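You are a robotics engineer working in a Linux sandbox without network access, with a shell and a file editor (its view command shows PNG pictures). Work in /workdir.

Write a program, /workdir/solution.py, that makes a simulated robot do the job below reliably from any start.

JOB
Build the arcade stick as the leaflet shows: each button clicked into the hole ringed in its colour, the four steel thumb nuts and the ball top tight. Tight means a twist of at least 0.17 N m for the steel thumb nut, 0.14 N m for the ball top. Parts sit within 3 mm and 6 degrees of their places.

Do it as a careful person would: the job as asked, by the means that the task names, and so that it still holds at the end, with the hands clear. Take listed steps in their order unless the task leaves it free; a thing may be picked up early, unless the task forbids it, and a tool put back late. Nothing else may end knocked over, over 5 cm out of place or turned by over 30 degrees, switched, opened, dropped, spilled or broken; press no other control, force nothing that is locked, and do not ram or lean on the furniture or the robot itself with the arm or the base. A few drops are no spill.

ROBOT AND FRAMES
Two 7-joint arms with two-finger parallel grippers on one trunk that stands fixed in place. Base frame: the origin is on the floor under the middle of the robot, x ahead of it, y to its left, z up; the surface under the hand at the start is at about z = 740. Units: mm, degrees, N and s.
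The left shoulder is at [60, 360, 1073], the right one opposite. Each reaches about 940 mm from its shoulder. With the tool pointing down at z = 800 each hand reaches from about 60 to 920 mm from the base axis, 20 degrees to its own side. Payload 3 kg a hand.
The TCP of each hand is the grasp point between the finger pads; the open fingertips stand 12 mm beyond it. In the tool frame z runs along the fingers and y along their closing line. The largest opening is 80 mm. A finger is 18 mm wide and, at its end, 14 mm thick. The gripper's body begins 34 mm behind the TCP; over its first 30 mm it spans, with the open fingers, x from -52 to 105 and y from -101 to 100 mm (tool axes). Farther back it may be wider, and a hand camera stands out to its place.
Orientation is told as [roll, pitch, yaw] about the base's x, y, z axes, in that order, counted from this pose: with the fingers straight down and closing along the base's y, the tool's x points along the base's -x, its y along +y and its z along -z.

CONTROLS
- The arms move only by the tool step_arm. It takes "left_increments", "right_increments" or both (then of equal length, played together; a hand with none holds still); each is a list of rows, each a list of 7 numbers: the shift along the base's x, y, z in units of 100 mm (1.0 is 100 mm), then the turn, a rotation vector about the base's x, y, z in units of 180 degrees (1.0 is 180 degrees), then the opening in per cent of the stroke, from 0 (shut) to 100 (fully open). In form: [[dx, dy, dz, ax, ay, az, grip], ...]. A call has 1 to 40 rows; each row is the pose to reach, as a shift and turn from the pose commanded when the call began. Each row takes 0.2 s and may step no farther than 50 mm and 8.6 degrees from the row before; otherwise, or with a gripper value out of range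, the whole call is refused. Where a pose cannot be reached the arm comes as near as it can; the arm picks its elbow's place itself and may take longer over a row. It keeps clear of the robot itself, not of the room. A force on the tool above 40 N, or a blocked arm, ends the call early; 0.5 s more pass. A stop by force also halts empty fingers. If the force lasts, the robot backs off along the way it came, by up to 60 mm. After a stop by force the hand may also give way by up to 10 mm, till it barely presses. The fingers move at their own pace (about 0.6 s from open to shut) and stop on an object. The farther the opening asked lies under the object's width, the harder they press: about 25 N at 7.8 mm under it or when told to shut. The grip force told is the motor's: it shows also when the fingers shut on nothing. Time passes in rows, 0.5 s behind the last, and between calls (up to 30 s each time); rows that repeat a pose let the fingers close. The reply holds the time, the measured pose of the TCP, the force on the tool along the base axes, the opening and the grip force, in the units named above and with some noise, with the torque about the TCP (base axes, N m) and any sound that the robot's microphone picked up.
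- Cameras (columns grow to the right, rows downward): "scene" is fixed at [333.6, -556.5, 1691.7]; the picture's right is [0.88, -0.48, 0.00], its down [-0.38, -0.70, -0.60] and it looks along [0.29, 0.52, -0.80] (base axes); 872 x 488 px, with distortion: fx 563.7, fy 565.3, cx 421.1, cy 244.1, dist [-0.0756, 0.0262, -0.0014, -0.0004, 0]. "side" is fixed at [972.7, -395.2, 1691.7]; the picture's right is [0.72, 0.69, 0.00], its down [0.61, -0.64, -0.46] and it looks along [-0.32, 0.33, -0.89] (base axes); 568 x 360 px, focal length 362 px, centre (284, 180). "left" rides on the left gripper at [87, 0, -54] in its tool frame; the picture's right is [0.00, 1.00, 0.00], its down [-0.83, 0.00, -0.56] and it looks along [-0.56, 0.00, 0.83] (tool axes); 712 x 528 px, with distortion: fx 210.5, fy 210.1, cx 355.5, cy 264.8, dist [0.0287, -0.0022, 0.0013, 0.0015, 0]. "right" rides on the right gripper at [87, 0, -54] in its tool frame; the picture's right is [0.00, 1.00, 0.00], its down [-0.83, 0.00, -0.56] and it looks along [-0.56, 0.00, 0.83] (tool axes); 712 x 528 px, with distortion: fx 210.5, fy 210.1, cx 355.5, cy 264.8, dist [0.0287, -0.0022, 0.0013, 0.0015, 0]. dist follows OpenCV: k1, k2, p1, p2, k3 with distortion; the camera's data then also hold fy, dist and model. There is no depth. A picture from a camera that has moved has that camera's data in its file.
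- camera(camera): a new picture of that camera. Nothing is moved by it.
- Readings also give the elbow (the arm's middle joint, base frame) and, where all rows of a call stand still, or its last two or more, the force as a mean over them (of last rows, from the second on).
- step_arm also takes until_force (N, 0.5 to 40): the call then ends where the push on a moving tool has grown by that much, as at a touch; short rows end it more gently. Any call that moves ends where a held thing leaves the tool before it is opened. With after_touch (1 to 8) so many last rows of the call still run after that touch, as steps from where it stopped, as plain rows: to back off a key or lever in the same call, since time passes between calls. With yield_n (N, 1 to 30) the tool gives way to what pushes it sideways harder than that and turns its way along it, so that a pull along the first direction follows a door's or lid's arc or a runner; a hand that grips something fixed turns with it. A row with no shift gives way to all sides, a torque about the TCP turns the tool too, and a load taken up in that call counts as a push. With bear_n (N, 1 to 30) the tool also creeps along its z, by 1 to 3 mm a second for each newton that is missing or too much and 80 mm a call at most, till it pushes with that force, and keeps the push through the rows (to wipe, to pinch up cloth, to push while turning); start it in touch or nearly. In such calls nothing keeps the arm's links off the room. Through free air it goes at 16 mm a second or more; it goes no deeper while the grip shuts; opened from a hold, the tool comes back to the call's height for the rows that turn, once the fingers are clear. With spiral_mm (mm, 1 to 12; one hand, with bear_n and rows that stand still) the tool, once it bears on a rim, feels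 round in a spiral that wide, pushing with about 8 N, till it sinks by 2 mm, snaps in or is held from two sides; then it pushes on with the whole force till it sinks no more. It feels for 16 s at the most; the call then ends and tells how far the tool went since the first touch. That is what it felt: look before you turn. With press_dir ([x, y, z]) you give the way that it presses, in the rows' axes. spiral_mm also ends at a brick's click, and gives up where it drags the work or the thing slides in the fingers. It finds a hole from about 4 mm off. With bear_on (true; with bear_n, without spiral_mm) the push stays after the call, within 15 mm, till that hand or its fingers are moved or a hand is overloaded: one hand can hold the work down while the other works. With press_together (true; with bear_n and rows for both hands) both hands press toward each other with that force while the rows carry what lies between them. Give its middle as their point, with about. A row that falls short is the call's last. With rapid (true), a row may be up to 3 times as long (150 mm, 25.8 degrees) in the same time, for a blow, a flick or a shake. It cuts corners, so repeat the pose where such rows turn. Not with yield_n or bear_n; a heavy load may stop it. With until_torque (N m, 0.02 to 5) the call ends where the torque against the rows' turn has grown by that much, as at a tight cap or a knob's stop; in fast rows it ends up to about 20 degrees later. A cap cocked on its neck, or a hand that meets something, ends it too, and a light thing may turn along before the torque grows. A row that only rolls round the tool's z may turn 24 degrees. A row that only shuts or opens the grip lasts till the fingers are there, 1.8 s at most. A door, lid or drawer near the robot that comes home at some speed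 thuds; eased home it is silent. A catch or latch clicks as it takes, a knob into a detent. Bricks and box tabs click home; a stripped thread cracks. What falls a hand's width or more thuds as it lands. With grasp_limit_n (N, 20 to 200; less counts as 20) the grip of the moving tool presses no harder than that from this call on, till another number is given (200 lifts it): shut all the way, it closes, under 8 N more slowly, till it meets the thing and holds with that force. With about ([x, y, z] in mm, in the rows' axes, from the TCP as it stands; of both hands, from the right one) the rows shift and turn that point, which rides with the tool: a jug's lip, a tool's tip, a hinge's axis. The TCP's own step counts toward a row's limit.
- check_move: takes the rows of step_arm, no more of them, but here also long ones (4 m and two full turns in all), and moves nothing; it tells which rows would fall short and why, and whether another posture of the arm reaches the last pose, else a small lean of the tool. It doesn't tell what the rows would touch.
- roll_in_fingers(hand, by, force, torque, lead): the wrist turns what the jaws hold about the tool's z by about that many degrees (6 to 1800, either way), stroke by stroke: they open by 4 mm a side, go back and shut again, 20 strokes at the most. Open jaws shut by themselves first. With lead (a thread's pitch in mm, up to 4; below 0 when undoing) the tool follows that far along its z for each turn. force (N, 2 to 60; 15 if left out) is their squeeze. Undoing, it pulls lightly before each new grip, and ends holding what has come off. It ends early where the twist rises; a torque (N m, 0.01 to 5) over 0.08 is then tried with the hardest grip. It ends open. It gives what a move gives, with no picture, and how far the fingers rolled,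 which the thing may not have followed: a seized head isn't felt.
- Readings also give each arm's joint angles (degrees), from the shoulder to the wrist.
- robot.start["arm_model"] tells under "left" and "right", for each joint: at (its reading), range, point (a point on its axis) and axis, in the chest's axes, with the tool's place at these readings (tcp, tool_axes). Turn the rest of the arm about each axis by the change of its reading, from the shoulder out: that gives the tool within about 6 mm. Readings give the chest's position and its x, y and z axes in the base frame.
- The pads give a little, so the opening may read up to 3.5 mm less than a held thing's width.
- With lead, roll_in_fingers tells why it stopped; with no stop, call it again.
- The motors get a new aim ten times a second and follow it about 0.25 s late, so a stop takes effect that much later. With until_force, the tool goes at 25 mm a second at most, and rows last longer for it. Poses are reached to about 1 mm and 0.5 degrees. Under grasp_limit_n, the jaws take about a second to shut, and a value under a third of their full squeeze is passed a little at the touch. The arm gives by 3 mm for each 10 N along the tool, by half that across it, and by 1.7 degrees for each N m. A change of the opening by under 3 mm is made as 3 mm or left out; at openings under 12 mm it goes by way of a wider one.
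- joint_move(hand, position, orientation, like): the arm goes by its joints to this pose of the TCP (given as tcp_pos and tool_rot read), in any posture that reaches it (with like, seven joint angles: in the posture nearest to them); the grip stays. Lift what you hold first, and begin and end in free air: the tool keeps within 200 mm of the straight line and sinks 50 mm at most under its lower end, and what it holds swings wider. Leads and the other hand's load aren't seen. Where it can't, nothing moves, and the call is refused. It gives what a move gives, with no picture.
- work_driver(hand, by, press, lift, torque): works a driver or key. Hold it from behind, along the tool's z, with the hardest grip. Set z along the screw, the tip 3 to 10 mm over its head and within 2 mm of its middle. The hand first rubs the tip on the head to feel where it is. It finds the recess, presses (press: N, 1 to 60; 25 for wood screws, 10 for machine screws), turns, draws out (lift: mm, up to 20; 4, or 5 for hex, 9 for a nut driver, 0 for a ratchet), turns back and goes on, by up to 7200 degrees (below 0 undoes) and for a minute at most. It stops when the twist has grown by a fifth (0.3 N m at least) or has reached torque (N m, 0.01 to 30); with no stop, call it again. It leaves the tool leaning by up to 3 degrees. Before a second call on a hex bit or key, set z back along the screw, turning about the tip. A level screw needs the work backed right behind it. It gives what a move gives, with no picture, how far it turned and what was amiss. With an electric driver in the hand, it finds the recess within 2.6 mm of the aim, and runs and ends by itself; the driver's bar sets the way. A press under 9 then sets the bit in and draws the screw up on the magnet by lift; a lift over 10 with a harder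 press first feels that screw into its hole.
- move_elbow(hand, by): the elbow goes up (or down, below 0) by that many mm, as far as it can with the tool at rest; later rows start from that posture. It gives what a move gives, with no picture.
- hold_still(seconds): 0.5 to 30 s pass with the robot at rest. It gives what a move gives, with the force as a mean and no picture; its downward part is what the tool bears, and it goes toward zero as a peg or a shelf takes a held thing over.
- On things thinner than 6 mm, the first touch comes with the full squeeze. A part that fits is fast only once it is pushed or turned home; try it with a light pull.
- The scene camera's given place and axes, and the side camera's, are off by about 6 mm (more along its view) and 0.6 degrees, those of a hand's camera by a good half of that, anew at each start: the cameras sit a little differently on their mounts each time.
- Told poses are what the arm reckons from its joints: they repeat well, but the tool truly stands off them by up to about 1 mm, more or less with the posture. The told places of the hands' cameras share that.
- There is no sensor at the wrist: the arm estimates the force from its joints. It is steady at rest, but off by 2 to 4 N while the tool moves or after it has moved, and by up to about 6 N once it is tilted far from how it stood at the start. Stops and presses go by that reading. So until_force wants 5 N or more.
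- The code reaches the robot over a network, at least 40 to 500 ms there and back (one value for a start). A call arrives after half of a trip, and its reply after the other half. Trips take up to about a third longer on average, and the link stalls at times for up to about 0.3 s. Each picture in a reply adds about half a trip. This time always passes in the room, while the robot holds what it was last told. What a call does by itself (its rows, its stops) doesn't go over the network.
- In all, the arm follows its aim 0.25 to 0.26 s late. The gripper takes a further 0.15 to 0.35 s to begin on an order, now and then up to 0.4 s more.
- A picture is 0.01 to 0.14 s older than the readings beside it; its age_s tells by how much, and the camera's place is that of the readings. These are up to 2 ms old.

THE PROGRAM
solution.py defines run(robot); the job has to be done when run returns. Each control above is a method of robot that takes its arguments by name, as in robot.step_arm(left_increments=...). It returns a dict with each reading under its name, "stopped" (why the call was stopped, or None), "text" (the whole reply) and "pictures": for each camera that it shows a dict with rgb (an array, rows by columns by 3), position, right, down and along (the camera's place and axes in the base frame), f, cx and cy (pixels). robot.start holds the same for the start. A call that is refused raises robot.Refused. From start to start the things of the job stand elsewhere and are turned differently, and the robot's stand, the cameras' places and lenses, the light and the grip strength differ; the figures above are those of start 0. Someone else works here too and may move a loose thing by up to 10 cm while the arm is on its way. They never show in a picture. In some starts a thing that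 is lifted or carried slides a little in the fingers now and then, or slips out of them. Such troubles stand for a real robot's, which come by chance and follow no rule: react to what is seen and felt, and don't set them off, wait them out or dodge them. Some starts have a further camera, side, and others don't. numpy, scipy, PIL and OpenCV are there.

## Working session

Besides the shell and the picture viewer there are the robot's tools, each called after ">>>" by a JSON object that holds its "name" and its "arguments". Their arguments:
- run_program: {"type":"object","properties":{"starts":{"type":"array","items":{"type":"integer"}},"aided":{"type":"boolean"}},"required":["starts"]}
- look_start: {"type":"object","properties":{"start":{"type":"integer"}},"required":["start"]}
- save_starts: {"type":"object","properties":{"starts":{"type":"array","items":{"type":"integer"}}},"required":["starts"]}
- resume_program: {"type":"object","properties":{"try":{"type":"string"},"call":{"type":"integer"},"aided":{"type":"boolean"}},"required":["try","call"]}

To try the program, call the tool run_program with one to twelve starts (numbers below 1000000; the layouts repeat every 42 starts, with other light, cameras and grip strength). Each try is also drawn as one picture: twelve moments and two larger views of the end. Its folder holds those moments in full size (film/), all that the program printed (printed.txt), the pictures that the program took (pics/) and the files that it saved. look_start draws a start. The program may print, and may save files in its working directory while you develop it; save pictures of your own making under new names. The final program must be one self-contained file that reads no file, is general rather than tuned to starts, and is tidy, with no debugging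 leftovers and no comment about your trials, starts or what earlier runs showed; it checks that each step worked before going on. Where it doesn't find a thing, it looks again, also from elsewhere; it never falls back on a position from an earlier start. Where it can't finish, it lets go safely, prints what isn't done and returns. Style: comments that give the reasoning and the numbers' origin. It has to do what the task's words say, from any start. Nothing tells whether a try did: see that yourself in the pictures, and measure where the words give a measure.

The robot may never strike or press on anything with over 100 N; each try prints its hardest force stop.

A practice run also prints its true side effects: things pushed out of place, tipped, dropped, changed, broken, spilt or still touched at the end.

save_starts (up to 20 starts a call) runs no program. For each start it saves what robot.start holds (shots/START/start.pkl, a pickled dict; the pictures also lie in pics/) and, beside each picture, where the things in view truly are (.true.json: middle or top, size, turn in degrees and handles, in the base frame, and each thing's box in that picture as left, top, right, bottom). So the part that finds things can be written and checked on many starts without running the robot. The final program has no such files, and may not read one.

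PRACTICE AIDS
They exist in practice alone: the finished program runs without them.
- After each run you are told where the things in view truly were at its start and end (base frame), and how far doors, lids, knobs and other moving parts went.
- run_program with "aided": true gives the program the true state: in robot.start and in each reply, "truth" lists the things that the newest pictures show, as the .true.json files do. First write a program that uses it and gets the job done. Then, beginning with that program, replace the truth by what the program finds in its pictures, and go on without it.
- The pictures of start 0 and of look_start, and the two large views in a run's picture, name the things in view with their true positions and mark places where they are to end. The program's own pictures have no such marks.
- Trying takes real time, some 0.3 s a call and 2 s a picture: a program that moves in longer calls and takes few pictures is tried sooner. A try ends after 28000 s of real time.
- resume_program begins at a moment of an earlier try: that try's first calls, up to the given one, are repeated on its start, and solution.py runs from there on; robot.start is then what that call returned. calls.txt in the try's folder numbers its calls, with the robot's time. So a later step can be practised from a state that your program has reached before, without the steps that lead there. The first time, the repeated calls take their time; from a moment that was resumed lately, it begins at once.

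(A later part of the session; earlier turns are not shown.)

```bash
cd /workdir/dev; cat src/c_vision.py src/d_find.py
```

```text
# ---------------------------------------------------------------- pictures

def camera_pose(picture):
    pose = shift(*picture["position"])
    pose[:3, :3] = Rotation.from_matrix(np.array([picture[k] for k in ("right", "down", "along")]).T).as_matrix()
    return pose


def tints(image):
    """Logarithms of red over green, of blue over green, and of green: shade changes only the last."""
    logs = np.log(image + 4)
    return logs[..., 0] - logs[..., 1], logs[..., 2] - logs[..., 1], logs[..., 1]


class View:
    """One picture of a hand's camera, with the tool's pose and opening at that moment."""

    def __init__(self, picture, tool, mount, opening, table_tint=None):
        self.rgb, self.tool, self.opening = np.ascontiguousarray(picture["rgb"]), tool, opening
        self.focus = np.array([picture["f"], picture.get("fy", picture["f"])], float)
        self.centre = np.array([picture["cx"], picture["cy"]]) - 0.5    # told from the pixel's corner
        self.lens = np.array(picture.get("dist", np.zeros(5)), float)
        self.image = cv2.GaussianBlur(self.rgb.astype(np.float32), (0, 0), 0.6)
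        self.fingers = finger_shape(opening)
        self.mount_at(mount)
        self.table_tint = self.commonest_tint() if table_tint is None else table_tint

    def mount_at(self, mount):
        self.camera = self.tool @ mount
        self.eye = self.camera[:3, 3]

    def from_tool(self):
        """The same picture with the tool's frame for a world, to fit what rides in the hand."""
        other = copy.copy(self)
        other.tool = np.eye(4)
        other.mount_at(inverse(self.tool) @ self.camera)
        return other

    def project(self, points):
        local = (points - self.eye) @ self.camera[:3, :3]
        depth = np.maximum(local[..., 2], 1e-3)
        x, y = local[..., 0] / depth, local[..., 1] / depth
        k1, k2, p1, p2 = self.lens[:4]
        square = np.minimum(x * x + y * y, 9)       # beyond the picture the lens's model folds back
        radial = 1 + k1 * square + k2 * square ** 2
        return self.centre + self.focus * np.stack([x * radial + 2 * p1 * x * y + p2 * (square + 2 * x * x),
                                                    y * radial + 2 * p2 * x * y + p1 * (square + 2 * y * y)], -1)

    def rays(self, pixels):
        matrix = np.array([[self.focus[0], 0, self.centre[0]], [0, self.focus[1], self.centre[1]], [0, 0, 1]])
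        flat = cv2.undistortPoints(np.asarray(pixels, float).reshape(-1, 1, 2), matrix, self.lens)[:, 0]
        return unit(np.hstack([flat, np.ones((len(flat), 1))])) @ self.camera[:3, :3].T

    def commonest_tint(self):
        """The tint that most of the table top straight under the camera has."""
        points = grid(np.arange(0, 200, 5.0), np.arange(-150, 150, 5.0), [TABLE_Z]) + [*self.eye[:2], 0]
        red, blue, _ = tints(self.sample(self.project(points[self.sees(points)])))
        samples = np.stack([red, blue], 1)
        alike = np.abs(samples[:, None] - samples).max(2) < 0.02
        return np.median(samples[alike[alike.sum(1).argmax()]], axis=0)

    def colours(self):
        """Each pixel's kind of colour, judged against the table, which cancels light and cast."""
        red, blue, green = tints(cv2.GaussianBlur(self.image, (0, 0), 0.6))
        red, blue = red - self.table_tint[0], blue - self.table_tint[1]
        height, width = red.shape
        pixels = grid(np.arange(1.5, height, 4), np.arange(1.5, width, 4))[:, ::-1]
        covered = ~self.sees(self.eye + 1000 * self.rays(pixels), grow=1.5)
        covered = cv2.resize(covered.reshape(len(np.arange(1.5, height, 4)), -1).astype(np.uint8), (width, height))
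        plain = (np.abs(red) < 0.03) & (np.abs(blue) < 0.03) & (covered == 0)
        light = green - np.percentile(green[plain] if plain.sum() > 2000 else green, 65)
        black = (light < -1.3) | ((light < -0.55) & (blue > 0.04))      # shadows keep the table's tint
        return np.select([covered > 0, red > 0.45, blue < -0.6, blue - red > 0.5, black,
                          blue > 0.04, (red > 0.08) & (blue < -0.1)],
                         [UNSEEN, RED, YELLOW, BLUE, DARK, PALE, WOOD], TABLE).astype(np.uint8)

    def colours_at(self, points):
        height, width = self.colours.shape
        pixels = np.clip(self.project(points) + 0.5, 0, [width - 1, height - 1]).astype(int)
        return self.colours[pixels[..., 1], pixels[..., 0]]         # the picture's border is UNSEEN

    def inside(self, pixels, border):
        height, width = self.rgb.shape[:2]
        return ((pixels[..., 0] > border) & (pixels[..., 0] < width - 1 - border)
                & (pixels[..., 1] > border) & (pixels[..., 1] < height - 1 - border))

    def sees(self, points, others=(), grow=1.0):
        """Which points lie in the picture, hidden neither by the gripper nor by the other parts."""
        seen = self.inside(self.project(points), 6)
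        for shape, pose in [(self.fingers, self.tool)] + [(part.shape, part.pose) for part in others]:
            back = inverse(pose)
            seen &= ~shape.hides(carry(back, points), carry(back, self.eye), grow if shape is self.fingers else -0.3)
        return seen

    def sample(self, pixels, image=None):
        image = self.image if image is None else image
        flat = pixels.reshape(len(pixels), -1, 2).astype(np.float32)
        values = cv2.remap(image, flat, None, cv2.INTER_LINEAR, borderMode=cv2.BORDER_REPLICATE)
        return values.reshape(pixels.shape[:-1] + image.shape[2:])

    def normals(self, points, ways):
        """The pixels of a curve, and the directions across it in the picture."""
        pixels = self.project(points)
        along = unit(self.project(points + 0.05 * ways) - pixels)
        return pixels, np.stack([along[:, 1], -along[:, 0]], 1)

    def edge_offsets(self, pixels, normals, reach):
        """How far across the curve the clearest edge lies (pixels), and its contrast."""
        steps = np.arange(-reach - 0.75, reach + 0.76, 0.25)
        across = pixels[:, None] + steps[None, :, None] * normals[:, None]
        along = 0.8 * np.stack([-normals[:, 1], normals[:, 0]], 1)[:, None]
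        profile = (self.sample(across - along) + self.sample(across) + self.sample(across + along)) / 3
        contrast, steps = np.linalg.norm(profile[:, 4:] - profile[:, :-4], axis=2), steps[2:-2]
        before, middle, after = contrast[:, :-2], contrast[:, 1:-1], contrast[:, 2:]
        # Of two edges the nearer one wins, unless the farther is much the clearer.
        merit = np.where((middle >= before) & (middle > after), middle, 0) / (1 + (steps[1:-1] / reach) ** 2)
        pick = np.arange(len(pixels)), merit.argmax(1)
        bend = np.minimum(before[pick] - 2 * middle[pick] + after[pick], -1e-6)
        offsets = steps[1:-1][pick[1]] + 0.125 * (before[pick] - after[pick]) / bend
        return offsets, np.where(merit[pick] > 0, middle[pick], 0)


def visible_outline(shape, pose, view, others=(), grow=1.0):
    points, ways = shape.outline(carry(inverse(pose), view.eye))
    points, ways = carry(pose, points), ways @ pose[:3, :3].T
    seen = view.sees(points, others, grow)
    return points[seen], ways[seen]


def slide(shape, pose, views, reach, others=()):
    """Tries level shifts of a model up to reach (mm) and takes the one with most edges under it."""
    shifts = grid(span(-reach, reach, 1.2), span(-reach, reach, 1.2), [0.0])
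    merit = -1e-3 * np.linalg.norm(shifts, axis=1)
    for view in views:
        points, ways = visible_outline(shape, pose, view, others)
        if len(points):
            normals, pixels = view.normals(points, ways)[1], view.project(points + shifts[:, None])
            contrast = np.linalg.norm(view.sample(pixels + 0.7 * normals) - view.sample(pixels - 0.7 * normals), axis=2)
            merit += (contrast / (contrast + 20)).sum(1)
    return shift(*shifts[merit.argmax()]) @ pose


EDGE_CONTRAST = 5.0     # grey levels a pixel; the grain stays under half of it


def fit(shape, pose, views, spread, reach=4.0, others=(), grow=1.0):
    """Moves a model onto the edges in the views; gives its pose and the share of edges found.

    spread: how far it may be off in x, y, z and about x, y, z (base axes). reach: in pixels.
    """
    spread = np.maximum(np.array(spread, float), 1e-4) * [1, 1, 1, *[math.pi / 180] * 3]
    moved, found = np.zeros(6), 0.0
    for width in np.geomspace(reach, 1.5, 6):
        slopes, offsets, weights = [], [], []
        for view in views:
            model = shape(view) if callable(shape) else shape
            points, ways = visible_outline(model, pose, view, others, grow)
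            if len(points) == 0:
                continue
            pixels, normals = view.normals(points, ways)
            offset, contrast = view.edge_offsets(pixels, normals, width)
            per_mm = np.stack([((view.project(points + 0.1 * axis) - pixels) * normals).sum(1) / 0.1
                               for axis in np.eye(3)], 1)
            slopes.append(np.hstack([per_mm, np.cross(points - pose[:3, 3], per_mm)]))
            offsets.append(offset)
            weights.append(np.where(contrast > EDGE_CONTRAST, contrast / (contrast + 15), 0))
        if not slopes:
            return pose, 0.0
        slopes, offsets, weights = map(np.concatenate, (slopes, offsets, weights))
        step, scale = np.zeros(6), max(0.35, width / 4)
        for _ in range(8):      # least squares, with Cauchy's weights against wrong edges
            trust = weights / (1 + ((offsets - slopes @ step) / scale) ** 2) / (2 * scale) ** 2
            step = np.linalg.solve(slopes.T @ (trust[:, None] * slopes) + np.diag(spread ** -2),
                                   slopes.T @ (trust * offsets) - moved / spread ** 2)
        moved += step
        pose = shift(*pose[:3, 3] + step[:3]) @ turn(*np.degrees(step[3:])) @ shift(*-pose[:3, 3]) @ pose
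        found = float(np.mean((weights > 0) & (np.abs(offsets - slopes @ step) < 0.8)))
    return pose, found


# ---------------------------------------------------------------- finding things

CELL = 2.0
MAP_X, MAP_Y = np.arange(200, 1080, CELL), np.arange(-660, 660, CELL)


class Plan:
    """What the views show of level slices over the table, cell by cell."""

    def __init__(self, views):
        self.views, self.slices = views, {}

    def slice(self, height):
        """The colour that each view sees at each cell; beyond 62 degrees from plumb it sees too poorly."""
        if height not in self.slices:
            layers = np.full((len(self.views), len(MAP_X), len(MAP_Y)), UNSEEN, np.uint8)
            cells = grid(MAP_X, MAP_Y, [TABLE_Z + height])
            for layer, view in zip(layers, self.views):
                near = np.linalg.norm(cells[:, :2] - view.eye[:2], axis=1) < 1.9 * (view.eye[2] - TABLE_Z - height)
                layer.ravel()[near] = view.colours_at(cells[near])
            self.slices[height] = layers
        return self.slices[height]

    def share(self, colours, heights):
        """Per cell, the share of sightings with one of these colours; a body fills all its heights."""
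        shares = []
        for height in heights:
            layers = self.slice(height)
            shares.append(np.isin(layers, colours).sum(0) / np.maximum((layers != UNSEEN).sum(0), 1))
        return np.min(shares, axis=0).astype(np.float32)


def spots(share, ground, length, width, count, last_y):
    """The places and yaws at which a rectangle (with no width: a disc) is filled in the map
    share, and has the map ground around it."""
    rim = float(np.clip(0.25 * length, 6, 14))
    half = int((math.hypot(length, width or 0) / 2 + 1.5 * rim) / CELL)
    x, y = np.meshgrid(*[np.arange(-half, half + 1) * CELL] * 2, indexing="ij")
    best, best_yaw = np.full(share.shape, -1, np.float32), np.zeros(share.shape, np.float32)
    for yaw in np.arange(0, 180, min(15.0, 900 / length)) if width else [0.0]:
        cos, sin = math.cos(math.radians(yaw)), math.sin(math.radians(yaw))
        beyond = (np.maximum(np.abs(x * cos + y * sin) - length / 2, np.abs(y * cos - x * sin) - width / 2)
                  if width else np.hypot(x, y) - length / 2)
        inner, outer = beyond < 0, (beyond > CELL) & (beyond < rim)
        match = cv2.filter2D(share, -1, inner / inner.sum()) * (0.1 + cv2.filter2D(ground, -1, outer / outer.sum()))
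        best_yaw[match > best] = yaw
        best = np.maximum(best, match)
    found, best[:, MAP_Y > last_y] = [], -1
    while len(found) < count and best.max() > 0.15:
        i, j = np.unravel_index(best.argmax(), best.shape)
        found.append((MAP_X[i], MAP_Y[j], float(best_yaw[i, j])))
        cv2.circle(best, (int(j), int(i)), int(0.6 * max(width or length, 22) / CELL), -1.0, -1)
    return found


def body_points(part):
    """Points whose hull is the part's coloured body."""
    length, width = part.kind.size
    if width:
        return carry(part.pose, grid([-length / 2, 0, length / 2], [-width / 2, 0, width / 2], part.kind.levels))
    return carry(part.pose, part.shape.cloud)


def best_views(views, part, others=()):
    """Up to three views that see the most of a part from nearest by."""
    points = body_points(part)
    points, ranked = points[::1 + len(points) // 40], []
    for view in views:
        seen = view.sees(points, others).mean()
        if seen > 0.4:
            ranked.append(((np.linalg.norm(view.eye - part.pose[:3, 3]) + gap(view.camera, part.pose)) / seen, view))
    ranked.sort(key=lambda pair: pair[0])
    return [view for cost, view in ranked[:3] if cost < 2 * ranked[0][0]]


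def colour_match(part, view):
    """How well the part's colour fills its outline in a view and ends there, from 0 to 1."""
    pixels = np.clip(view.project(body_points(part)), -2000, 2000)
    outside = np.ones(view.colours.shape, np.uint8)
    cv2.fillConvexPoly(outside, cv2.convexHull(np.round(16 * pixels).astype(np.int32)), 0, shift=4)
    body = view.colours[(cv2.dilate(outside, np.ones((3, 3))) == 0) & (view.colours != UNSEEN)]
    away = cv2.distanceTransform(outside, cv2.DIST_L2, 3)
    around = view.colours[(away > 2) & (away < 5) & (view.colours != UNSEEN)]
    if len(body) < 12 or len(around) < 12:
        return 0.0
    main = part.kind.colours[0]
    filled = min(np.isin(body, part.kind.colours).mean(), 2.5 * np.mean(body == main))
    return float(filled * (1 - 0.6 * np.mean(around == main)))


def board_merit(views):
    """A function that rates poses of the board by the blue on its face, beside it and on its two sockets."""
    face = grid(span(-37, 37, 7), span(-15, 15, 7), [1.7])
    face = face[np.min([solid.distance(face) for solid in BOARD.shape.solids[1:]], axis=0) > 2]
    sockets = np.concatenate([grid(span(-18, 18, 6), [-12.5], [10.7]), grid([13, 19], [5, 13], [11.7])])
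    groups = face, rectangle(-42, 42, -20, 20, 1.7)[0], sockets
    points = np.concatenate(groups)
    weights = np.concatenate([np.full(len(group), weight / len(group)) for group, weight in zip(groups, (1, -1, -0.4))])
    maps = [cv2.GaussianBlur((view.colours == BLUE).astype(np.float32), (0, 0), 1.0) for view in views]

    def merit(turns, places):
        moved = points @ turns.transpose(0, 2, 1) + places[:, None]
        return sum(view.sample(view.project(moved), blue) @ weights for view, blue in zip(views, maps))
    return merit


def board_pose(place, views):
    """The board may lie any way round, and askew on the tray's rails by up to about 30 degrees.
    From each of eight yaws, a cloud of random poses is drawn in on its best, round by round."""
    merit, chance, found = board_merit(views), np.random.default_rng(0), []
    for yaw in range(0, 360, 45):
        middle, spread = np.array([*place, yaw, 0, 0]), np.diag([12.0, 12, 5, 15, 13, 13]) ** 2
        for _ in range(12):
            tries = chance.multivariate_normal(middle, spread, 400)
            tries[:, 4:] = np.clip(tries[:, 4:], -35, 35)
            merits = merit(Rotation.from_euler("ZYX", tries[:, 3:], degrees=True).as_matrix(), tries[:, :3])
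            best = tries[np.argsort(-merits)[:50]]
            middle, spread = best.mean(0), 1.3 * np.cov(best.T)
        found.append((merits.max(), *middle))
    _, x, y, z, yaw, pitch, roll = max(found)
    return upright(x, y, z, yaw) @ turn(0, pitch, 0) @ turn(roll, 0, 0)


def examine(kind, pose, views, reach=6.0, others=()):
    """Fits a kind of part near a pose, and scores how much it looks like one."""
    views = best_views(views, Part(kind, pose), others)
    if not views:
        return Part(kind, pose, 0.0)
    tilts = kind in (BOARD, WASHER) and len(views) > 1      # these two may lie askew on the tray
    spread = (reach, reach, 8, 15, 15) if tilts else (reach, reach, 0.5, 0.1, 0.1)
    spread += (8 if kind.size[1] else 0,)
    pose = slide(kind.shape, pose, views, reach, others)
    if kind.size[1] or tilts:
        pose, _ = fit(kind.shape, pose, views, spread, 8, others)
    if kind is BOARD:       # its outline is the same after a half turn, its sockets are not
        both = np.array([pose, pose @ turn(0, 0, 180)])
        pose = both[board_merit(views)(both[:, :3, :3], both[:, :3, 3]).argmax()]
    part = Part(kind, fit(kind.shape, pose, views, spread, 3, others)[0])
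    # The arm's own errors keep the views from agreeing to a pixel, so each is scored with some slack.
    edges = [fit(kind.shape, part.pose, [view], (0.7, 0.7, 0.7, 0.3, 0.3, 0.3), 2, others)[1] for view in views]
    colours = [colour_match(part, view) for view in views]
    part.score = float(np.median(edges) * np.median(colours))
    return part


def guesses(kind, plan, screens):
    """Poses at which the plan has the colours and size of this kind of part."""
    # Beyond the panel's place, to the case's left, stands other people's work with boards of its own.
    last_y = next((part.pose[1, 3] + 430 for part in screens if part.kind is CASE), math.inf)
    if kind is BOARD:
        blue = np.max([plan.share((BLUE,), [foot]) for foot in kind.feet], axis=0)
        for x, y, _ in spots(blue, np.ones_like(blue), 70, 0, 3, last_y):      # two may be the blue buttons
            views = best_views(plan.views, Part(kind, upright(x, y, TABLE_Z + 12)), screens)
            if views:
                yield board_pose((x, y, TABLE_Z + 12), views)
        return
    for foot in kind.feet:
        levels = [foot + level for level in kind.levels]
        nearby = cv2.blur(plan.share(kind.colours[:1], levels[-1:]), (int(kind.size[0] / 8),) * 2)
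        share = np.minimum(plan.share(kind.colours, levels), 3 * nearby)
        ground = np.max([plan.share((TABLE, WOOD)[:1 if kind is TRAY else 2], [level]) for level in levels], axis=0)
        for x, y, yaw in spots(share, ground, *kind.size, kind.count + (2 if kind.size[1] else 4), last_y):
            pose = upright(x, y, TABLE_Z + foot, yaw)
            yield pose
            if kind in (CASE, PANEL, TRAY):
                yield pose @ turn(0, 0, 180)


def overlaps(part, other):
    """Whether two findings claim the same place. Only the tray carries things; the board may cover the washer."""
    if TRAY in (part.kind, other.kind) or {part.kind, other.kind} == {BOARD, WASHER}:
        return False
    for inner, outer in ((part, other), (other, part)):
        x, y, _ = np.abs(carry(inverse(outer.pose), inner.pose[:3, 3]))
        length, width = outer.kind.size
        if (x < length / 2 and y < width / 2) if width else math.hypot(x, y) < length / 2 + 3:
            return True
    return False


GOOD_SCORE = 0.4


def find_parts(views, kinds, known=()):
    """The best findings of these kinds, no more than the kit has, clear of the known parts."""
    plan, parts = Plan(views), list(known)
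    for group in ([CASE], [PANEL], KINDS[2:]):      # the two big ones first: they hide others
        screens = [part for part in parts if part.kind in (CASE, PANEL)]
        findings = [examine(kind, pose, views, 4 + kind.size[0] / 25, screens)
                    for kind in group if kind in kinds for pose in guesses(kind, plan, screens)
                    if not any(overlaps(Part(kind, pose), other) for other in parts)]
        for part in sorted(findings, key=lambda part: -part.score):
            room = sum(other.kind is part.kind for other in parts) < part.kind.count
            if room and part.score > GOOD_SCORE and not any(overlaps(part, other) for other in parts):
                parts.append(part)
    return parts[len(known):]


def find_leaflet(plan, case):
    """The leaflet faces the robot behind the case and leans back by 25 degrees. Its foot is the
    line with table before it and paper behind it."""
    foot = np.roll(plan.share((TABLE,), [0]), 2, axis=0) * np.roll(plan.share((PALE,), [0]), -2, axis=0)
    foot = cv2.blur(foot, (int(LEAFLET.size[1] / CELL), 3))
    foot[:, np.abs(MAP_Y - case.pose[1, 3]) > 150] = foot[MAP_X < case.pose[0, 3] + 100] = 0
    i, j = np.unravel_index(foot.argmax(), foot.shape)
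    if foot[i, j] < 0.25:
        return None
    pose = shift(MAP_X[i], MAP_Y[j], TABLE_Z) @ turn(0, -65, 0) @ shift(150, 0, 0)
    views = [view for view in plan.views if view.eye[0] > MAP_X[i] - 350]
    return Part(LEAFLET, fit(LEAFLET.shape, slide(LEAFLET.shape, pose, views, 15), views, (3, 3, 0, 0, 0, 0.1))[0])


def calibrate(views, case_pose):
    """The true place of a hand's camera in the tool's frame; its told place is several mm off.

    The finger pads give its place. The case gives its turn, since the case lies level and
    has to turn up at one spot from wherever it is seen.
    """
    mount = inverse(views[0].tool) @ views[0].camera
    for reach, swing in ((10, 1), (3, 0), (3, 0)):
        pads, _ = fit(pad_shape, np.eye(4), [view.from_tool() for view in views], (6, 6, 6, 0, 0, swing), reach, grow=-9)
        mount, tilts, places, levers = inverse(pads) @ mount, [], [], []
        for view in views:
            view.mount_at(mount)
            if gap(view.camera, case_pose) < 260:
                pose = slide(CASE.shape, case_pose, [view], 8)
                pose, found = fit(CASE.shape, pose, [view], (5, 5, 5, 1, 1, 3), 6)
                if found > 0.8:
                    tilts.append(np.degrees(np.cross(pose[:3, 2], UP)) @ view.tool[:3, :3])
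                    places.append(pose[:2, 3])
                    levers.append(np.cross(UP, pose[:3, 3] - view.tool[:3, 3])[:2])
        if tilts:
            places, levers = places - np.mean(places, axis=0), levers - np.mean(levers, axis=0)
            swing = np.sum(places * levers) / (np.sum(levers ** 2) + 90 ** 2)     # weighed against the pads' word
            mount = turn(*np.mean(tilts, axis=0) + [0, 0, math.degrees(swing)]) @ mount
    for view in views:
        view.mount_at(mount)
    return mount
```

```bash
cd /workdir/dev; cat src/e_arm.py src/f_plan.py
```

```text
# ---------------------------------------------------------------- the arms

class Trouble(Exception):
    """Something did not work out; the text says what was seen or felt."""


DOWN = np.diag([-1.0, 1.0, -1.0, 1.0])      # the tool's axes when it points down with yaw 0
REACH = 714.0       # from the shoulder to the wrist, 2 mm short of a stretched arm
YAW_PLAY = 152.0    # the last joint turns 164 degrees either way from its middle


def tool_pose(aim):
    """An aim is x, y, z, the lean about the base's x and y, and a yaw that counts whole turns."""
    return shift(*aim[:3]) @ turn(aim[3], aim[4], 0) @ turn(0, 0, aim[5]) @ DOWN


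def raised(pose, height):
    return shift(0, 0, height) @ pose


def at_height(pose, z):
    return raised(pose, z - pose[2, 3])


class Arm:
    def __init__(self, robot, name):
        self.robot, self.name, self.reply = robot, name, robot.start
        self.side = 1 if name == "left" else -1
        self.shoulder = np.array(robot.start["chest position"]) + [60, 360 * self.side, 0]
        self.aim, self.opening = self.aim_for(self.told()), float(self.read("grip_width"))
        self.mount = self.told_mount = inverse(self.told()) @ camera_pose(robot.start["pictures"][name])
        self.table_tint = None
        self.held = None        # the part in the fingers, with its pose in the tool's frame
        self.held_width = 0.0

    def read(self, key):
        return np.array(self.reply[f"{self.name}_{key}"], float)

    def told(self):
        pose = shift(*self.read("tcp_pos"))
        pose[:3, :3] = Rotation.from_euler("xyz", self.read("tool_rot"), degrees=True).as_matrix()
        return pose @ DOWN

    @property
    def pose(self):
        return tool_pose(self.aim)

    def stretch(self, pose):
        """How far the wrist is from the shoulder: it lies 207 behind the TCP and 88 off the tool's axis."""
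        x, y, z = (self.shoulder - pose[:3, 3]) @ pose[:3, :3]
        return math.hypot(math.hypot(x, y) - 88, z + 207)

    def twist(self, pose):
        """About how far the last joint is from the middle of its range. The forearm is taken to
        come from the shoulder's side, and to slope down the more the elbow is bent."""
        x, y, _ = (self.shoulder + UP * 2 * max(0, REACH - self.stretch(pose)) - pose[:3, 3]) @ pose[:3, :3]
        return wrap(math.degrees(math.atan2(y, x)) + 45 * self.side)

    def aim_for(self, pose):
        level, (x, y, _) = pose @ DOWN, pose[:3, 3] - self.shoulder
        lean = unit(np.array([-level[1, 2], level[0, 2]])) * tilt_of(level)
        wound = math.degrees(math.atan2(y, x)) - 45 * self.side + self.twist(pose)
        return np.array([*pose[:3, 3], *lean, wound + wrap(yaw_of(level) - wound)])

    def overreach(self, pose):
        """Below 0 where the arm should get there, and stays clear of where the other one is parked."""
        return max(self.stretch(pose) - REACH, abs(self.twist(pose)) - YAW_PLAY - 8, -250 - pose[1, 3] * self.side)

    def can_follow(self, poses):
        """Asks the robot, which knows its joints' ends, whether a whole way is in reach."""
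        aims = self.rows_to(poses, 40)
        steps = self.steps([(aim, self.opening) for aim in aims[::-1][::1 + len(aims) // 40][::-1]])
        return "every row is in reach" in self.robot.check_move(**steps)["text"]

    def drawn_in(self, pose, reach):
        """The pose, moved back along x until the arm stretches no farther than this."""
        while self.stretch(pose) > reach and pose[0, 3] > 300:
            pose = shift(-4, 0, 0) @ pose
        return pose

    def steps(self, rows):
        back = inverse(self.pose)
        steps = [[*(aim[:3] - self.aim[:3]) / 100, *rotvec_of(tool_pose(aim) @ back) / 180, opening / 0.8]
                 for aim, opening in rows]
        return {self.name + "_increments": np.array(steps).tolist()}

    def play(self, rows, **guards):
        """Plays (aim, opening) rows. Gives why they were cut short, or None."""
        for first in range(0, len(rows), 40):
            batch = rows[first:first + 40]
            self.reply = self.robot.step_arm(**self.steps(batch), **guards)
            self.aim, self.opening = batch[-1]
            error = inverse(self.pose) @ self.told()
            short = np.linalg.norm(error[:3, 3]) > 6 or np.linalg.norm(rotvec_of(error)) > 4
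            if self.reply["stopped"] or short:
                self.aim = self.aim_for(self.told())
                return self.reply["stopped"] or "the arm fell short"
        return None

    def rows_to(self, poses, pace):
        """Rows of at most pace mm and 8.4 degrees."""
        rows, start = [], self.aim
        for end in map(self.aim_for, poses):
            way = end - start
            count = math.ceil(max(np.linalg.norm(way[:3]) / pace, (np.linalg.norm(way[3:5]) + abs(way[5])) / 8.4))
            rows += [start + way * (k + 1) / count for k in range(count)]
            start = end
        return rows or [start]

    def move(self, *poses, opening=None, pace=40.0, rest=0):
        """Goes through free air by these poses, and stands still for rest rows."""
        aims = self.rows_to(poses, pace)
        why = self.play([(aim, self.opening if opening is None else opening) for aim in aims + aims[-1:] * rest])
        if why:
            raise Trouble(f"the {self.name} arm was stopped on its way: {why}")

    def settle(self, pose):
        """Goes to a pose and makes up for the last tenths of a millimetre, which friction leaves."""
        self.move(pose, pace=10, rest=1)
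        if gap(self.told(), pose) > 0.25:
            self.aim[:2] = self.told()[:2, 3]
            self.move(pose, rest=1)

    def touch(self, pose, force=6.0, pace=1.0):
        """Goes toward a pose till it meets something. Gives how much of the way is left."""
        self.play([(aim, self.opening) for aim in self.rows_to([pose], pace)], until_force=force)
        return float((pose[:3, 3] - self.told()[:3, 3]) @ pose[:3, 2])

    def grip(self, opening):
        """Moves the fingers alone, and gives the opening that they come to."""
        self.play([(self.aim, opening)] * 4)
        return float(self.read("grip_width"))

    def look(self):
        picture = self.robot.camera(camera=self.name)["pictures"][self.name]
        tool = camera_pose(picture) @ inverse(self.told_mount)
        view = View(picture, tool, self.mount, float(self.read("grip_width")), self.table_tint)
        self.table_tint = view.table_tint
        return view


# ---------------------------------------------------------------- choosing grasps

ANY_YAW = tuple(range(0, 360, 15))
SOME_LEAN = tuple(range(-20, 21, 5))


@dataclasses.dataclass
class Grip:
    """A way to hold a part that lets it be set in."""
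    place: tuple            # the TCP in the part's frame
    width: float            # what the shut fingers read
    opening: float          # the opening to go down with, and to let go
    yaws: tuple = ANY_YAW
    leans: tuple = (0,)     # about the closing line, for reach or room

    def hold(self, yaw, lean):
        """The tool in the part's frame. It leans about a point 5 mm up the pads, and rises
        where a finger's corner would come down on what lies under the part."""
        x, y, z = self.place
        angle, floor = math.radians(abs(lean)), min(z - TIP, 3)
        pivot = max(z - TIP + 5, floor + 5 * math.cos(angle) + 9 * math.sin(angle))
        return upright(x, y, pivot, yaw) @ turn(0, lean, 0) @ shift(0, 0, TIP - 5) @ DOWN


GRIPS = {
    BOARD: [Grip((0, 0, 12.6), 34.9, 46, (0, 180))],
    LEVER: [Grip((0, 0, 62), 8.8, 26, leans=SOME_LEAN)],
    PANEL: [Grip((1, -5, 8.5), 20.2, 32, (55.6, 235.6))],       # the web between two holes at its middle
    NUT: [Grip((0, 0, 13.2), 21.3, 32)],
    # Held by its plunger, a button is pushed home by the fingertips on its flange.
    SMALL_BUTTON: [Grip((0, 0, 37), 18, 25)],
    **{kind: [Grip((0, 0, 37), 23.2, 30)] for kind in BUTTONS.values()},
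    SLEEVE: [Grip((0, 0, 32), 12.8, 24, leans=SOME_LEAN)],
    WASHER: [Grip((0, 0, 9), 36.4, 48, leans=SOME_LEAN), Grip((0, 0, 12), 36.4, 48)],   # off its peg, or off the table
    BALL: [Grip((0, 0, 19.7), 31.9, 44)],
}

# The gripper's rounded body in four steps, the block on its back, the camera in two, and the wrist.
HAND = [Box(-15, 15, -93, 93, -100, -34), Box(-18, 18, -102, 102, -100, -38), Box(-24, 24, -104, 104, -100, -48),
        Box(-32, 32, -104, 104, -100, -64), Box(-53, 0, -21, 21, -100, -45), Box(74, 98, -16, 16, -100, -49),
        Box(0, 106, -16, 16, -130, -58), Box(-80, 80, -80, 80, -300, -100)]
LEAST_ROOM = 2.0        # twice the usual error of a found part
BARRED = 100.0          # a cost that no usable grasp comes near


def skyline(parts):
    """The highest point of these parts over every 2 mm cell: all that a hand from above can meet."""
    points = np.concatenate([carry(part.pose, part.shape.cloud) for part in parts])
    points = points[np.argsort(-points[:, 2])]
    return points[np.unique(np.round(points[:, :2] / 2) @ [1, 10000], return_index=True)[1]]


def lowest(tool, boxes):
    return min(carry(tool, box.corners)[:, 2].min() for box in boxes)


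def room(tool, opening, obstacles):
    """The least gap between the gripper and the table or obstacles, up to 25 mm.

    The fingertips may come right down to what lies under them. The body is given 3 mm extra,
    since the things that it passes over are known less well.
    """
    fingers, local = finger_boxes(opening), carry(inverse(tool), obstacles)
    local = local[(local[:, 2] < TIP + 0.3) & (np.abs(local[:, :2]).max(1) < 131)]
    near = local[(np.abs(local[:, 0]) < 34) & (np.abs(local[:, 1]) < opening / 2 + 52)]
    high = local[local[:, 2] < -6]
    return min(*(box.distance(near).min(initial=25) for box in fingers),
               *(box.distance(high).min(initial=28) - 3 for box in HAND),
               lowest(tool, HAND) - TABLE_Z, 10 * (lowest(tool, fingers) - TABLE_Z + 0.5))


def pinch(cloud, tool):
    """What the fingers get hold of when they shut on a cloud of points with the tool about here.

    Gives the tool centred on it, the width, and a flaw that is 0 for a square hold at the
    pads' middle and 3 or more where the thing might squirt out or be missed.
    """
    local = carry(inverse(tool), cloud)
    swept = local[(np.abs(local[:, 0]) < 10.5) & (local[:, 2] > -6.5) & (local[:, 2] < TIP + 1)]
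    sure = swept[(np.abs(swept[:, 0]) < 7.5) & (swept[:, 2] > -3.5) & (swept[:, 2] < TIP - 2.5)]
    if len(sure) < 2 or np.ptp(sure[:, 1]) < 5:
        return tool, 0.0, math.inf
    low, high = sure[:, 1].min(), sure[:, 1].max()
    sides = [sure[np.abs(sure[:, 1] - face) < 1][:, ::2] for face in (low, high)]       # where each pad touches
    askew = np.linalg.norm(sides[0][:, None] - sides[1], axis=2).min() / (high - low)
    astray = max(np.linalg.norm(side.mean(0) - [0, 3]) for side in sides)
    flaw = 8 * askew + (np.ptp(swept[:, 1]) - (high - low)) + (astray / 5) ** 2
    return tool @ shift(0, (low + high) / 2, 0), high - low, flaw


@dataclasses.dataclass
class Grasp:
    cost: float
    arm: Arm
    part: Part
    hold: np.ndarray        # the tool in the part's frame
    width: float
    opening: float
    mounts: bool            # a Grip; other grasps only take the part to a better spot
    target: np.ndarray = None

    @property
    def tool(self):
        return self.part.pose @ self.hold

    @property
    def standoff(self):
        """How far back along its z the tool has the fingertips 10 mm clear of the part."""
        local = carry(inverse(self.hold), self.part.shape.cloud)
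        return TIP + 10 - local[np.abs(local[:, 0]) < 15, 2].min()


class Planner:
    """Rates ways to take a part by reach and room. shunned: tool poses at which a grasp has failed."""

    def __init__(self, arms, part, others, shunned):
        self.arms, self.part, self.shunned = arms, part, shunned
        self.obstacles, self.known = skyline(others), {}
        self.nearby = self.obstacles[np.linalg.norm(self.obstacles - part.pose[:3, 3], axis=1) < 220]

    def cost(self, arm, tool, opening, obstacles):
        """Under BARRED where the pose will do; beyond that it still tells how much is amiss."""
        amiss = arm.overreach(tool)
        if amiss > 12:
            return math.inf
        space, stretch, twist = room(tool, opening, obstacles), arm.stretch(tool), abs(arm.twist(tool))
        amiss = max(amiss, 0) + max(LEAST_ROOM - space, 0)
        return (10 / max(space, LEAST_ROOM) + max(0, stretch - 660) / 30 + 0.3 * (twist / YAW_PLAY) ** 4
                + max(0, twist - 135) / 10 + (BARRED + amiss) * (amiss > 0))

    def rated(self, arm, hold, width, opening, mounts, extra):
        tool = self.part.pose @ hold
        failures = sum(gap(tool, bad) < 25 and np.linalg.norm(rotvec_of(inverse(bad) @ tool)) < 25 for bad in self.shunned)
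        cost = self.cost(arm, tool, opening, self.nearby) + extra + 3 * failures
        return Grasp(cost, arm, self.part, hold, width, opening, mounts)

    def grips(self):
        for grip, arm in itertools.product(GRIPS[self.part.kind], self.arms):
            for yaw, lean in itertools.product(grip.yaws, grip.leans):
                yield self.rated(arm, grip.hold(yaw, lean), grip.width, grip.opening, True, abs(lean) / 6)

    def pinches(self):
        """Any hold will do to set a part aside. Holds are drawn at random, and the best are varied.

        A hold is the pads' middle, and the hand's yaw, its lean about the closing line and its roll.
        """
        chance, cloud = np.random.default_rng(len(self.shunned)), carry(self.part.pose, self.part.shape.cloud)
        back, tried = inverse(self.part.pose), []

        def rate(draw):
            tool = upright(*draw[:4]) @ turn(0, draw[4], 0) @ turn(draw[5], 0, 0) @ shift(0, 0, 3) @ DOWN
            arms = [arm for arm in self.arms if arm.overreach(tool) < 30]
            tool, width, flaw = pinch(cloud, tool) if arms else (tool, 0, math.inf)
            if flaw < 8 and width < 68:
                extra = (flaw + BARRED * (flaw > 3) + abs(draw[4]) / 15 + abs(draw[5]) / 6
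                         + np.linalg.norm(tool[:2, 3] - cloud[:, :2].mean(0)) / 25)
                tried.extend((self.rated(arm, back @ tool, width - 0.8, round(width + 9), False, extra), draw) for arm in arms)

        for _ in range(5000):
            rate(np.array([*chance.choice(cloud) + chance.normal(0, 2, 3), chance.uniform(0, 360),
                           chance.uniform(-40, 55), chance.normal(0, 12)]))
        for scale in (1, 1, 0.7, 0.7, 0.4, 0.4):
            for _, draw in sorted(tried, key=lambda pair: pair[0].cost)[:40] * 6:
                rate(draw + scale * chance.normal(0, [2, 2, 1.5, 6, 5, 4]))
        return [grasp for grasp, _ in tried]

    def rests(self, spot):
        """Poses for the part on the table. It may keep a little of the tilt it has: it then falls flat."""
        lying = self.part.pose
        axis, most = unit(np.cross(UP, lying[:3, 2])), min(tilt_of(lying), 25 if self.part.kind is BOARD else 10)
        for tilt in span(0, most if most > 5 else 0, 12):
            for yaw in range(0, 360, 30):
                pose = upright(*spot, 0, yaw) @ turn(*tilt * axis) @ turn(0, 0, yaw_of(lying))
                yield raised(pose, TABLE_Z - carry(pose, self.part.shape.cloud)[:, 2].min())

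    def errands(self, grasps, targets):
        """The best of these grasps, each with the target that suits its arm best."""
        for grasp in sorted(grasps, key=lambda grasp: grasp.cost)[:80]:
            if grasp.cost < BARRED:
                more, index = min((self.end_cost(grasp, target @ grasp.hold) + tilt_of(target) / 10, k)
                                  for k, target in enumerate(targets))
                if more < BARRED:
                    yield dataclasses.replace(grasp, cost=grasp.cost + more, target=targets[index])

    def end_cost(self, grasp, tool):
        """A part may be let go up to 4 mm over the table, where the fingertips reach below it."""
        drop = min(4, max(0, TABLE_Z - lowest(tool, finger_boxes(grasp.opening))))
        key = grasp.arm.name, grasp.opening, (np.round(tool, 2) + 0.0).tobytes()
            self.known[key] = self.cost(grasp.arm, raised(tool, drop), grasp.opening, self.obstacles) + drop / 2

    def has_way(self, grasp):
        """Whether the hand also has room on its way down to the part, up with it and down to the target."""
        ways = [grasp.tool @ shift(0, 0, -grasp.standoff * share) for share in (0.5, 1)]
        ways += [raised(end, z) for end in (ways[1], grasp.tool, grasp.target @ grasp.hold) for z in (12, 25, 50)]
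        return all(room(tool, grasp.opening, self.obstacles) >= LEAST_ROOM for tool in ways)
```

```bash
cd /workdir/dev; cat src/g_bench.py; cat build.py
```

```text
# ---------------------------------------------------------------- handling things on the bench

TRAVEL_Z = TABLE_Z + 150    # a carried lever clears the studs, and a carried sleeve the lever
PEER_Z = TABLE_Z + 110      # the empty fingertips clear the lever's tip by 11 mm

# Where the hands look from, counted from the case: the small parts lie to its right. Each begins
# over bare table, which gives its camera the tint that all colours are judged against.
LOOKS = {"right": [(-220, -100), (-220, -370), (0, -370), (170, -330), (130, -110), (0, -20)],
         "left": [(-220, 130), (20, 290), (130, 130), (20, 20)]}
SWEEPS = [(-20, -60, 150, 90), (-70, 40, 150, 170), (0, 0, 170, 0)]     # later looks: shift, height and yaw


class Bench:
    """What stands where, and how to see, fetch and put down things without touching others."""

    def __init__(self, robot):
        self.robot = robot
        self.arms = [Arm(robot, "right"), Arm(robot, "left")]
        self.built = []         # the case, and the parts that are in it
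        self.fixtures = []      # leaflet, tray and the panel's rest
        self.loose = []
        self.shunned = []
        self.bare = None        # the map of bare table
        self.turning_x = math.inf       # up to here a hand may turn freely before the leaflet
        self.at_work = None
        self.sweeps = itertools.cycle(SWEEPS)

    # ------------------------------------------------------------ getting about

    def park(self, arm):
        self.route(arm, upright(330, 560 * arm.side, TABLE_Z + 340) @ DOWN, 80)

    def travel(self, arm, pose, opening=None):
        """One arm works at a time; the other waits far out on its own side."""
        if self.at_work not in (None, arm):
            self.park(self.at_work)
        self.at_work = arm
        self.route(arm, pose, opening)

    def way(self, arm, start, goal):
        """Up, back from the leaflet and from the end of the reach, across, out and down."""
        ends = [at_height(end, max(end[2, 3], TRAVEL_Z)) for end in (start, goal)]
        reach = REACH - (14 if max(tilt_of(end @ DOWN) for end in ends) < 3 else 110)
        inner = [arm.drawn_in(shift(min(0, self.turning_x - end[0, 3]), 0, 0) @ end, reach) for end in ends]
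        return [arm.drawn_in(ends[0], REACH), *inner, arm.drawn_in(ends[1], REACH), goal]

    def route(self, arm, pose, opening):
        if arm.aim[2] < TRAVEL_Z - 1:       # gently out from between things, with the fingers as they are
            arm.move(raised(arm.pose, min(25, TRAVEL_Z - arm.aim[2])), pace=8)
        arm.move(*self.way(arm, arm.pose, pose), opening=opening, pace=40 if arm.held is None else 25, rest=1)

    def peer(self, arm, tool, z, opening=None):
        """A picture from as nearly over a tool's pose as there is room: the camera rides 87 mm before the TCP."""
        obstacles, way = skyline(self.fixtures), unit(tool[:2, 0])
        for back in (87, 65, 45, 0):
            pose = at_height(shift(*-back * way, 0) @ tool, z)
            if back == 0 or (arm.overreach(pose) < 0 and room(pose, 80, obstacles) > 8):
                self.travel(arm, arm.drawn_in(pose, REACH), opening)
                return arm.look()

    # ------------------------------------------------------------ finding things

    def look_from(self, arm, x, y, height, yaw, opening=79):
        self.travel(arm, arm.drawn_in(upright(x, y, TABLE_Z + height, yaw) @ DOWN, REACH - 14), opening)
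        return arm.look()

    def find_case(self):
        views = []
        for y in (-80, 120, -280):
            views += [self.look_from(self.arms[0], x, y, 190, 0) for x in (420, 580)]
            found = find_parts(views, [CASE])
            if found:
                return found[0]
        raise Trouble("no case is to be seen")

    def survey(self):
        """The first look round: finds the case, trues up both cameras on it and maps the bench."""
        for arm in self.arms:
            self.park(arm)
        case, views = self.find_case(), []
        x, y = case.pose[:2, 3]
        for arm in self.arms:
            openings = itertools.cycle((12, 46, 79))    # the pads tell most when seen at several openings
            level = [self.look_from(arm, x + dx, y + dy, 180, 0, next(openings)) for dx, dy in LOOKS[arm.name]]
            turned = [self.look_from(arm, x + dx, y + dy * arm.side, 140, yaw * arm.side, next(openings))
                      for dx, dy, yaw in ((-30, 40, 50), (-30, 40, -80), (70, 90, -165))]   # the last is over the tray
            arm.mount = calibrate(turned + level, case.pose)
            views += turned + level
        self.built = [examine(CASE, case.pose, views)]
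        plan = Plan(views)
        leaflet = find_leaflet(plan, self.built[0])
        if leaflet is None:
            raise Trouble("the leaflet is not to be seen, so the room behind the case is unknown")
        self.fixtures, self.bare = [leaflet], plan.share((TABLE,), [0]) > 0.5
        self.turning_x = carry(leaflet.pose, [-150, 0, 0])[0] - 45
        self.take_stock(views)
        if self.missing():
            self.search()

    def take_stock(self, views):
        """Forgets the loose parts that these views show to be gone, and adds those that they show."""
        self.loose = [part for part in self.loose if not best_views(views, part, self.screens(part))
                      or examine(part.kind, part.pose, views, 2, self.screens(part)).score > GOOD_SCORE]
        for part in find_parts(views, self.missing(), self.others(None)):
            (self.fixtures if part.kind is TRAY else self.loose).append(part)

    def missing(self):
        return [kind for kind in KINDS if kind.count > sum(part.kind is kind for part in self.others(None))]

    def search(self):
        """Looks over the whole bench anew, from other places and sides each time."""
        (x, y), (dx, dy, height, yaw) = self.built[0].pose[:2, 3], next(self.sweeps)
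        self.take_stock([self.look_from(arm, x + u + dx, y + v - dy * arm.side, height, -yaw * arm.side)
                         for arm in self.arms for u, v in LOOKS[arm.name]])

    def stock(self, kind):
        for sweeps_left in range(len(SWEEPS), -1, -1):
            parts = [part for part in self.loose if part.kind is kind]
            if parts:
                return parts
            if sweeps_left:
                self.search()
        raise Trouble(f"no loose {kind.name} is to be seen")

    def others(self, part):
        return [other for other in self.built + self.fixtures + self.loose if other is not part]

    def screens(self, part):
        """The things near a part that may hide some of it."""
        return [other for other in self.others(part) if other.kind not in (TRAY, LEAFLET, PANEL_REST)
                and gap(other.pose, part.pose) < 70 + (other.kind.size[0] + part.kind.size[0]) / 2]

    def follow(self, part, views, reach):
        """Brings a loose part's pose up to date from close pictures. Gives whether it is about where it was."""
        seen = examine(part.kind, part.pose, views, reach, self.screens(part))
        if seen.score < 0.3:
            self.loose.remove(part)
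            self.loose += find_parts(views, [part.kind], self.others(None))
            return False
        moved, part.pose = carry(inverse(part.pose) @ seen.pose, part.shape.cloud) - part.shape.cloud, seen.pose
        return np.linalg.norm(moved, axis=1).max() < 6

    # ------------------------------------------------------------ picking up and putting down

    def best_grasp(self, parts, targets=None, ignored=()):
        """The cheapest grasp that gets one of these parts to one of the targets, or with none to a free spot."""
        errands = []
        for part in parts:
            planner = Planner(self.arms, part, [other for other in self.others(part) if other not in ignored], self.shunned)
            found = (planner.errands(planner.grips(), targets) if targets
                     else planner.errands(planner.pinches(), list(planner.rests(self.free_spot(part)))))
            errands += [(grasp, planner) for grasp in found]
        for grasp, planner in sorted(errands, key=lambda pair: pair[0].cost + 0.3 * (pair[0].arm is not self.at_work)):
            arm, end = grasp.arm, raised(grasp.target @ grasp.hold, 4)
            if planner.has_way(grasp) and arm.can_follow(self.way(arm, arm.pose, grasp.tool) + self.way(arm, grasp.tool, end)):
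                return grasp
        return None

    def free_spot(self, part):
        """The roomiest piece of bare table before the case, where both arms reach."""
        obstacles, (x, y) = skyline(self.others(part))[::3, :2], self.built[0].pose[:2, 3]
        spots = grid(x + span(-230, -150, 20), span(-200, 200, 20))
        margin = cv2.distanceTransform(self.bare.astype(np.uint8), cv2.DIST_L2, 3) * CELL
        cells = np.round((spots - [MAP_X[0], MAP_Y[0]]) / CELL).astype(int)
        free = np.minimum(margin[tuple(cells.T)] + 30, [np.linalg.norm(obstacles - spot, axis=1).min() for spot in spots])
        return spots[np.argmax(np.minimum(free, 120) - 0.1 * np.abs(spots[:, 1]))]

    def cover(self, part):
        """A loose part that overhangs this one, and would be flung off if it were lifted."""
        for other in self.loose:
            if other is not part and gap(other.pose, part.pose) < 70 and other.kind is not PANEL:
                way = skyline([other])[:, None] - skyline([part])
                if np.any((np.linalg.norm(way[..., :2], axis=2) < 2) & (way[..., 2] > 1)):
                    return other
        return None

    def next_grasp(self, kind, targets):
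        """A grasp that mounts a part; else one that sets it aside, or first what is in its way."""
        parts = self.stock(kind)
        free = [part for part in parts if not self.cover(part)]
        grasp = self.best_grasp(free, targets) if free else self.best_grasp([self.cover(parts[0])])
        for part in parts:
            grasp = grasp or self.best_grasp([part])
        if grasp is None:
            wish = self.best_grasp(parts[:1], ignored=self.loose)
            if wish:
                grasp = self.best_grasp([min((other for other in self.loose if other is not wish.part),
                                             key=lambda other: room(wish.tool, wish.opening, skyline([other])))])
        if grasp is None:
            raise Trouble(f"there is no way to grasp the {kind.name}")
        return grasp

    def fetch(self, kind, targets):
        """Takes up a part so that it can be set in at one of the targets. Gives the grasp."""
        for _ in range(8):
            grasp = self.next_grasp(kind, targets)
            if self.pick(grasp):
                if grasp.mounts:
                    return grasp
                self.put_down(grasp.arm, grasp.target @ grasp.hold, grasp.opening)
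        raise Trouble(f"the {kind.name} can't be got into a good grip")

    def pick(self, grasp):
        """Gives False, with the hand empty, where the part isn't as the grasp was planned for."""
        arm, part, planned = grasp.arm, grasp.part, grasp.tool
        views = [self.peer(arm, planned, PEER_Z, grasp.opening)]
        if not self.follow(part, views, 8):
            return False
        # The second picture, from just over the part, crosses the first and so fixes its height too.
        standoff = shift(0, 0, -grasp.standoff)
        over = shift(*grasp.tool[:3, 3] - planned[:3, 3]) @ planned @ standoff
        arm.move(arm.drawn_in(at_height(over, max(PEER_Z, over[2, 3])), REACH), over, pace=20, rest=2)
        views.append(arm.look())
        if not self.follow(part, views, 2):
            return False
        # A pinch keeps the slant that was checked for room; a grip has to match the part's.
        tool = grasp.tool if grasp.mounts else shift(*grasp.tool[:3, 3] - planned[:3, 3]) @ planned
        self.shunned.append(tool)
        arm.settle(tool @ standoff)
        if arm.touch(tool, pace=2) > 1.5:
            raise Trouble(f"the fingers met something on their way down to the {part.kind.name}")
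        width = arm.grip(0)
        if abs(width - grasp.width) > (2 if grasp.mounts else 3.5):
            raise Trouble(f"the fingers read {width:.1f} mm on the {part.kind.name}")
        self.shunned.pop()
        self.loose.remove(part)
        view = arm.look()
        arm.held, arm.held_width = Part(part.kind, inverse(view.tool) @ part.pose), width
        if grasp.mounts:
            arm.held.pose[1, 3] = inverse(grasp.hold)[1, 3]     # the fingers have drawn it to their middle
            self.fit_held(arm, view, (1, 0.4, 0.1, 0.1, 0.1, 2 if part.kind.size[1] else 0))
        return True

    def fit_held(self, arm, view, spread, reach=3):
        held = arm.held
        held.pose, held.score = fit(held.shape, held.pose, [view.from_tool()], spread, reach)

    def feel_held(self, arm):
        if arm.read("grip_width") < arm.held_width / 2:
            kind, arm.held = arm.held.kind, None
            raise Trouble(f"the {kind.name} has slipped out of the fingers")

    def let_go(self, arm, opening):
        arm.move(raised(arm.pose, 0.5), opening=opening, rest=3)
        part, arm.held = Part(arm.held.kind, arm.told() @ arm.held.pose), None
        return part

    def put_down(self, arm, tool, opening):
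        self.travel(arm, raised(tool, 45))
        self.feel_held(arm)
        arm.move(raised(tool, 16), pace=8)
        arm.touch(raised(tool, -8))
        part = self.let_go(arm, opening)
        part.pose = upright(*part.pose[:2, 3], TABLE_Z, yaw_of(part.pose))
        self.loose.append(part)
import glob,sys
s=''.join(open(f).read() for f in sorted(glob.glob('/workdir/dev/src/*.py')))
a=sys.argv[1:]
if a[:1]!=['final']:
    src=(glob.glob(f'/workdir/runs/{a[0]}')[0],int(a[1])) if len(a)>1 and a[0]!='-' else (None,0)
    s+=open('/workdir/dev/debug.py').read().replace("exec(open('/workdir/dev/traces.py').read())",open('/workdir/dev/traces.py').read())+f'\nRESUME={src!r}\n'
    if len(a)>2: s+=open(a[2]).read()
compile(s,'solution.py','exec'); open('/workdir/solution.py','w').write(s); print(len(s.split('\n')),'lines')
```

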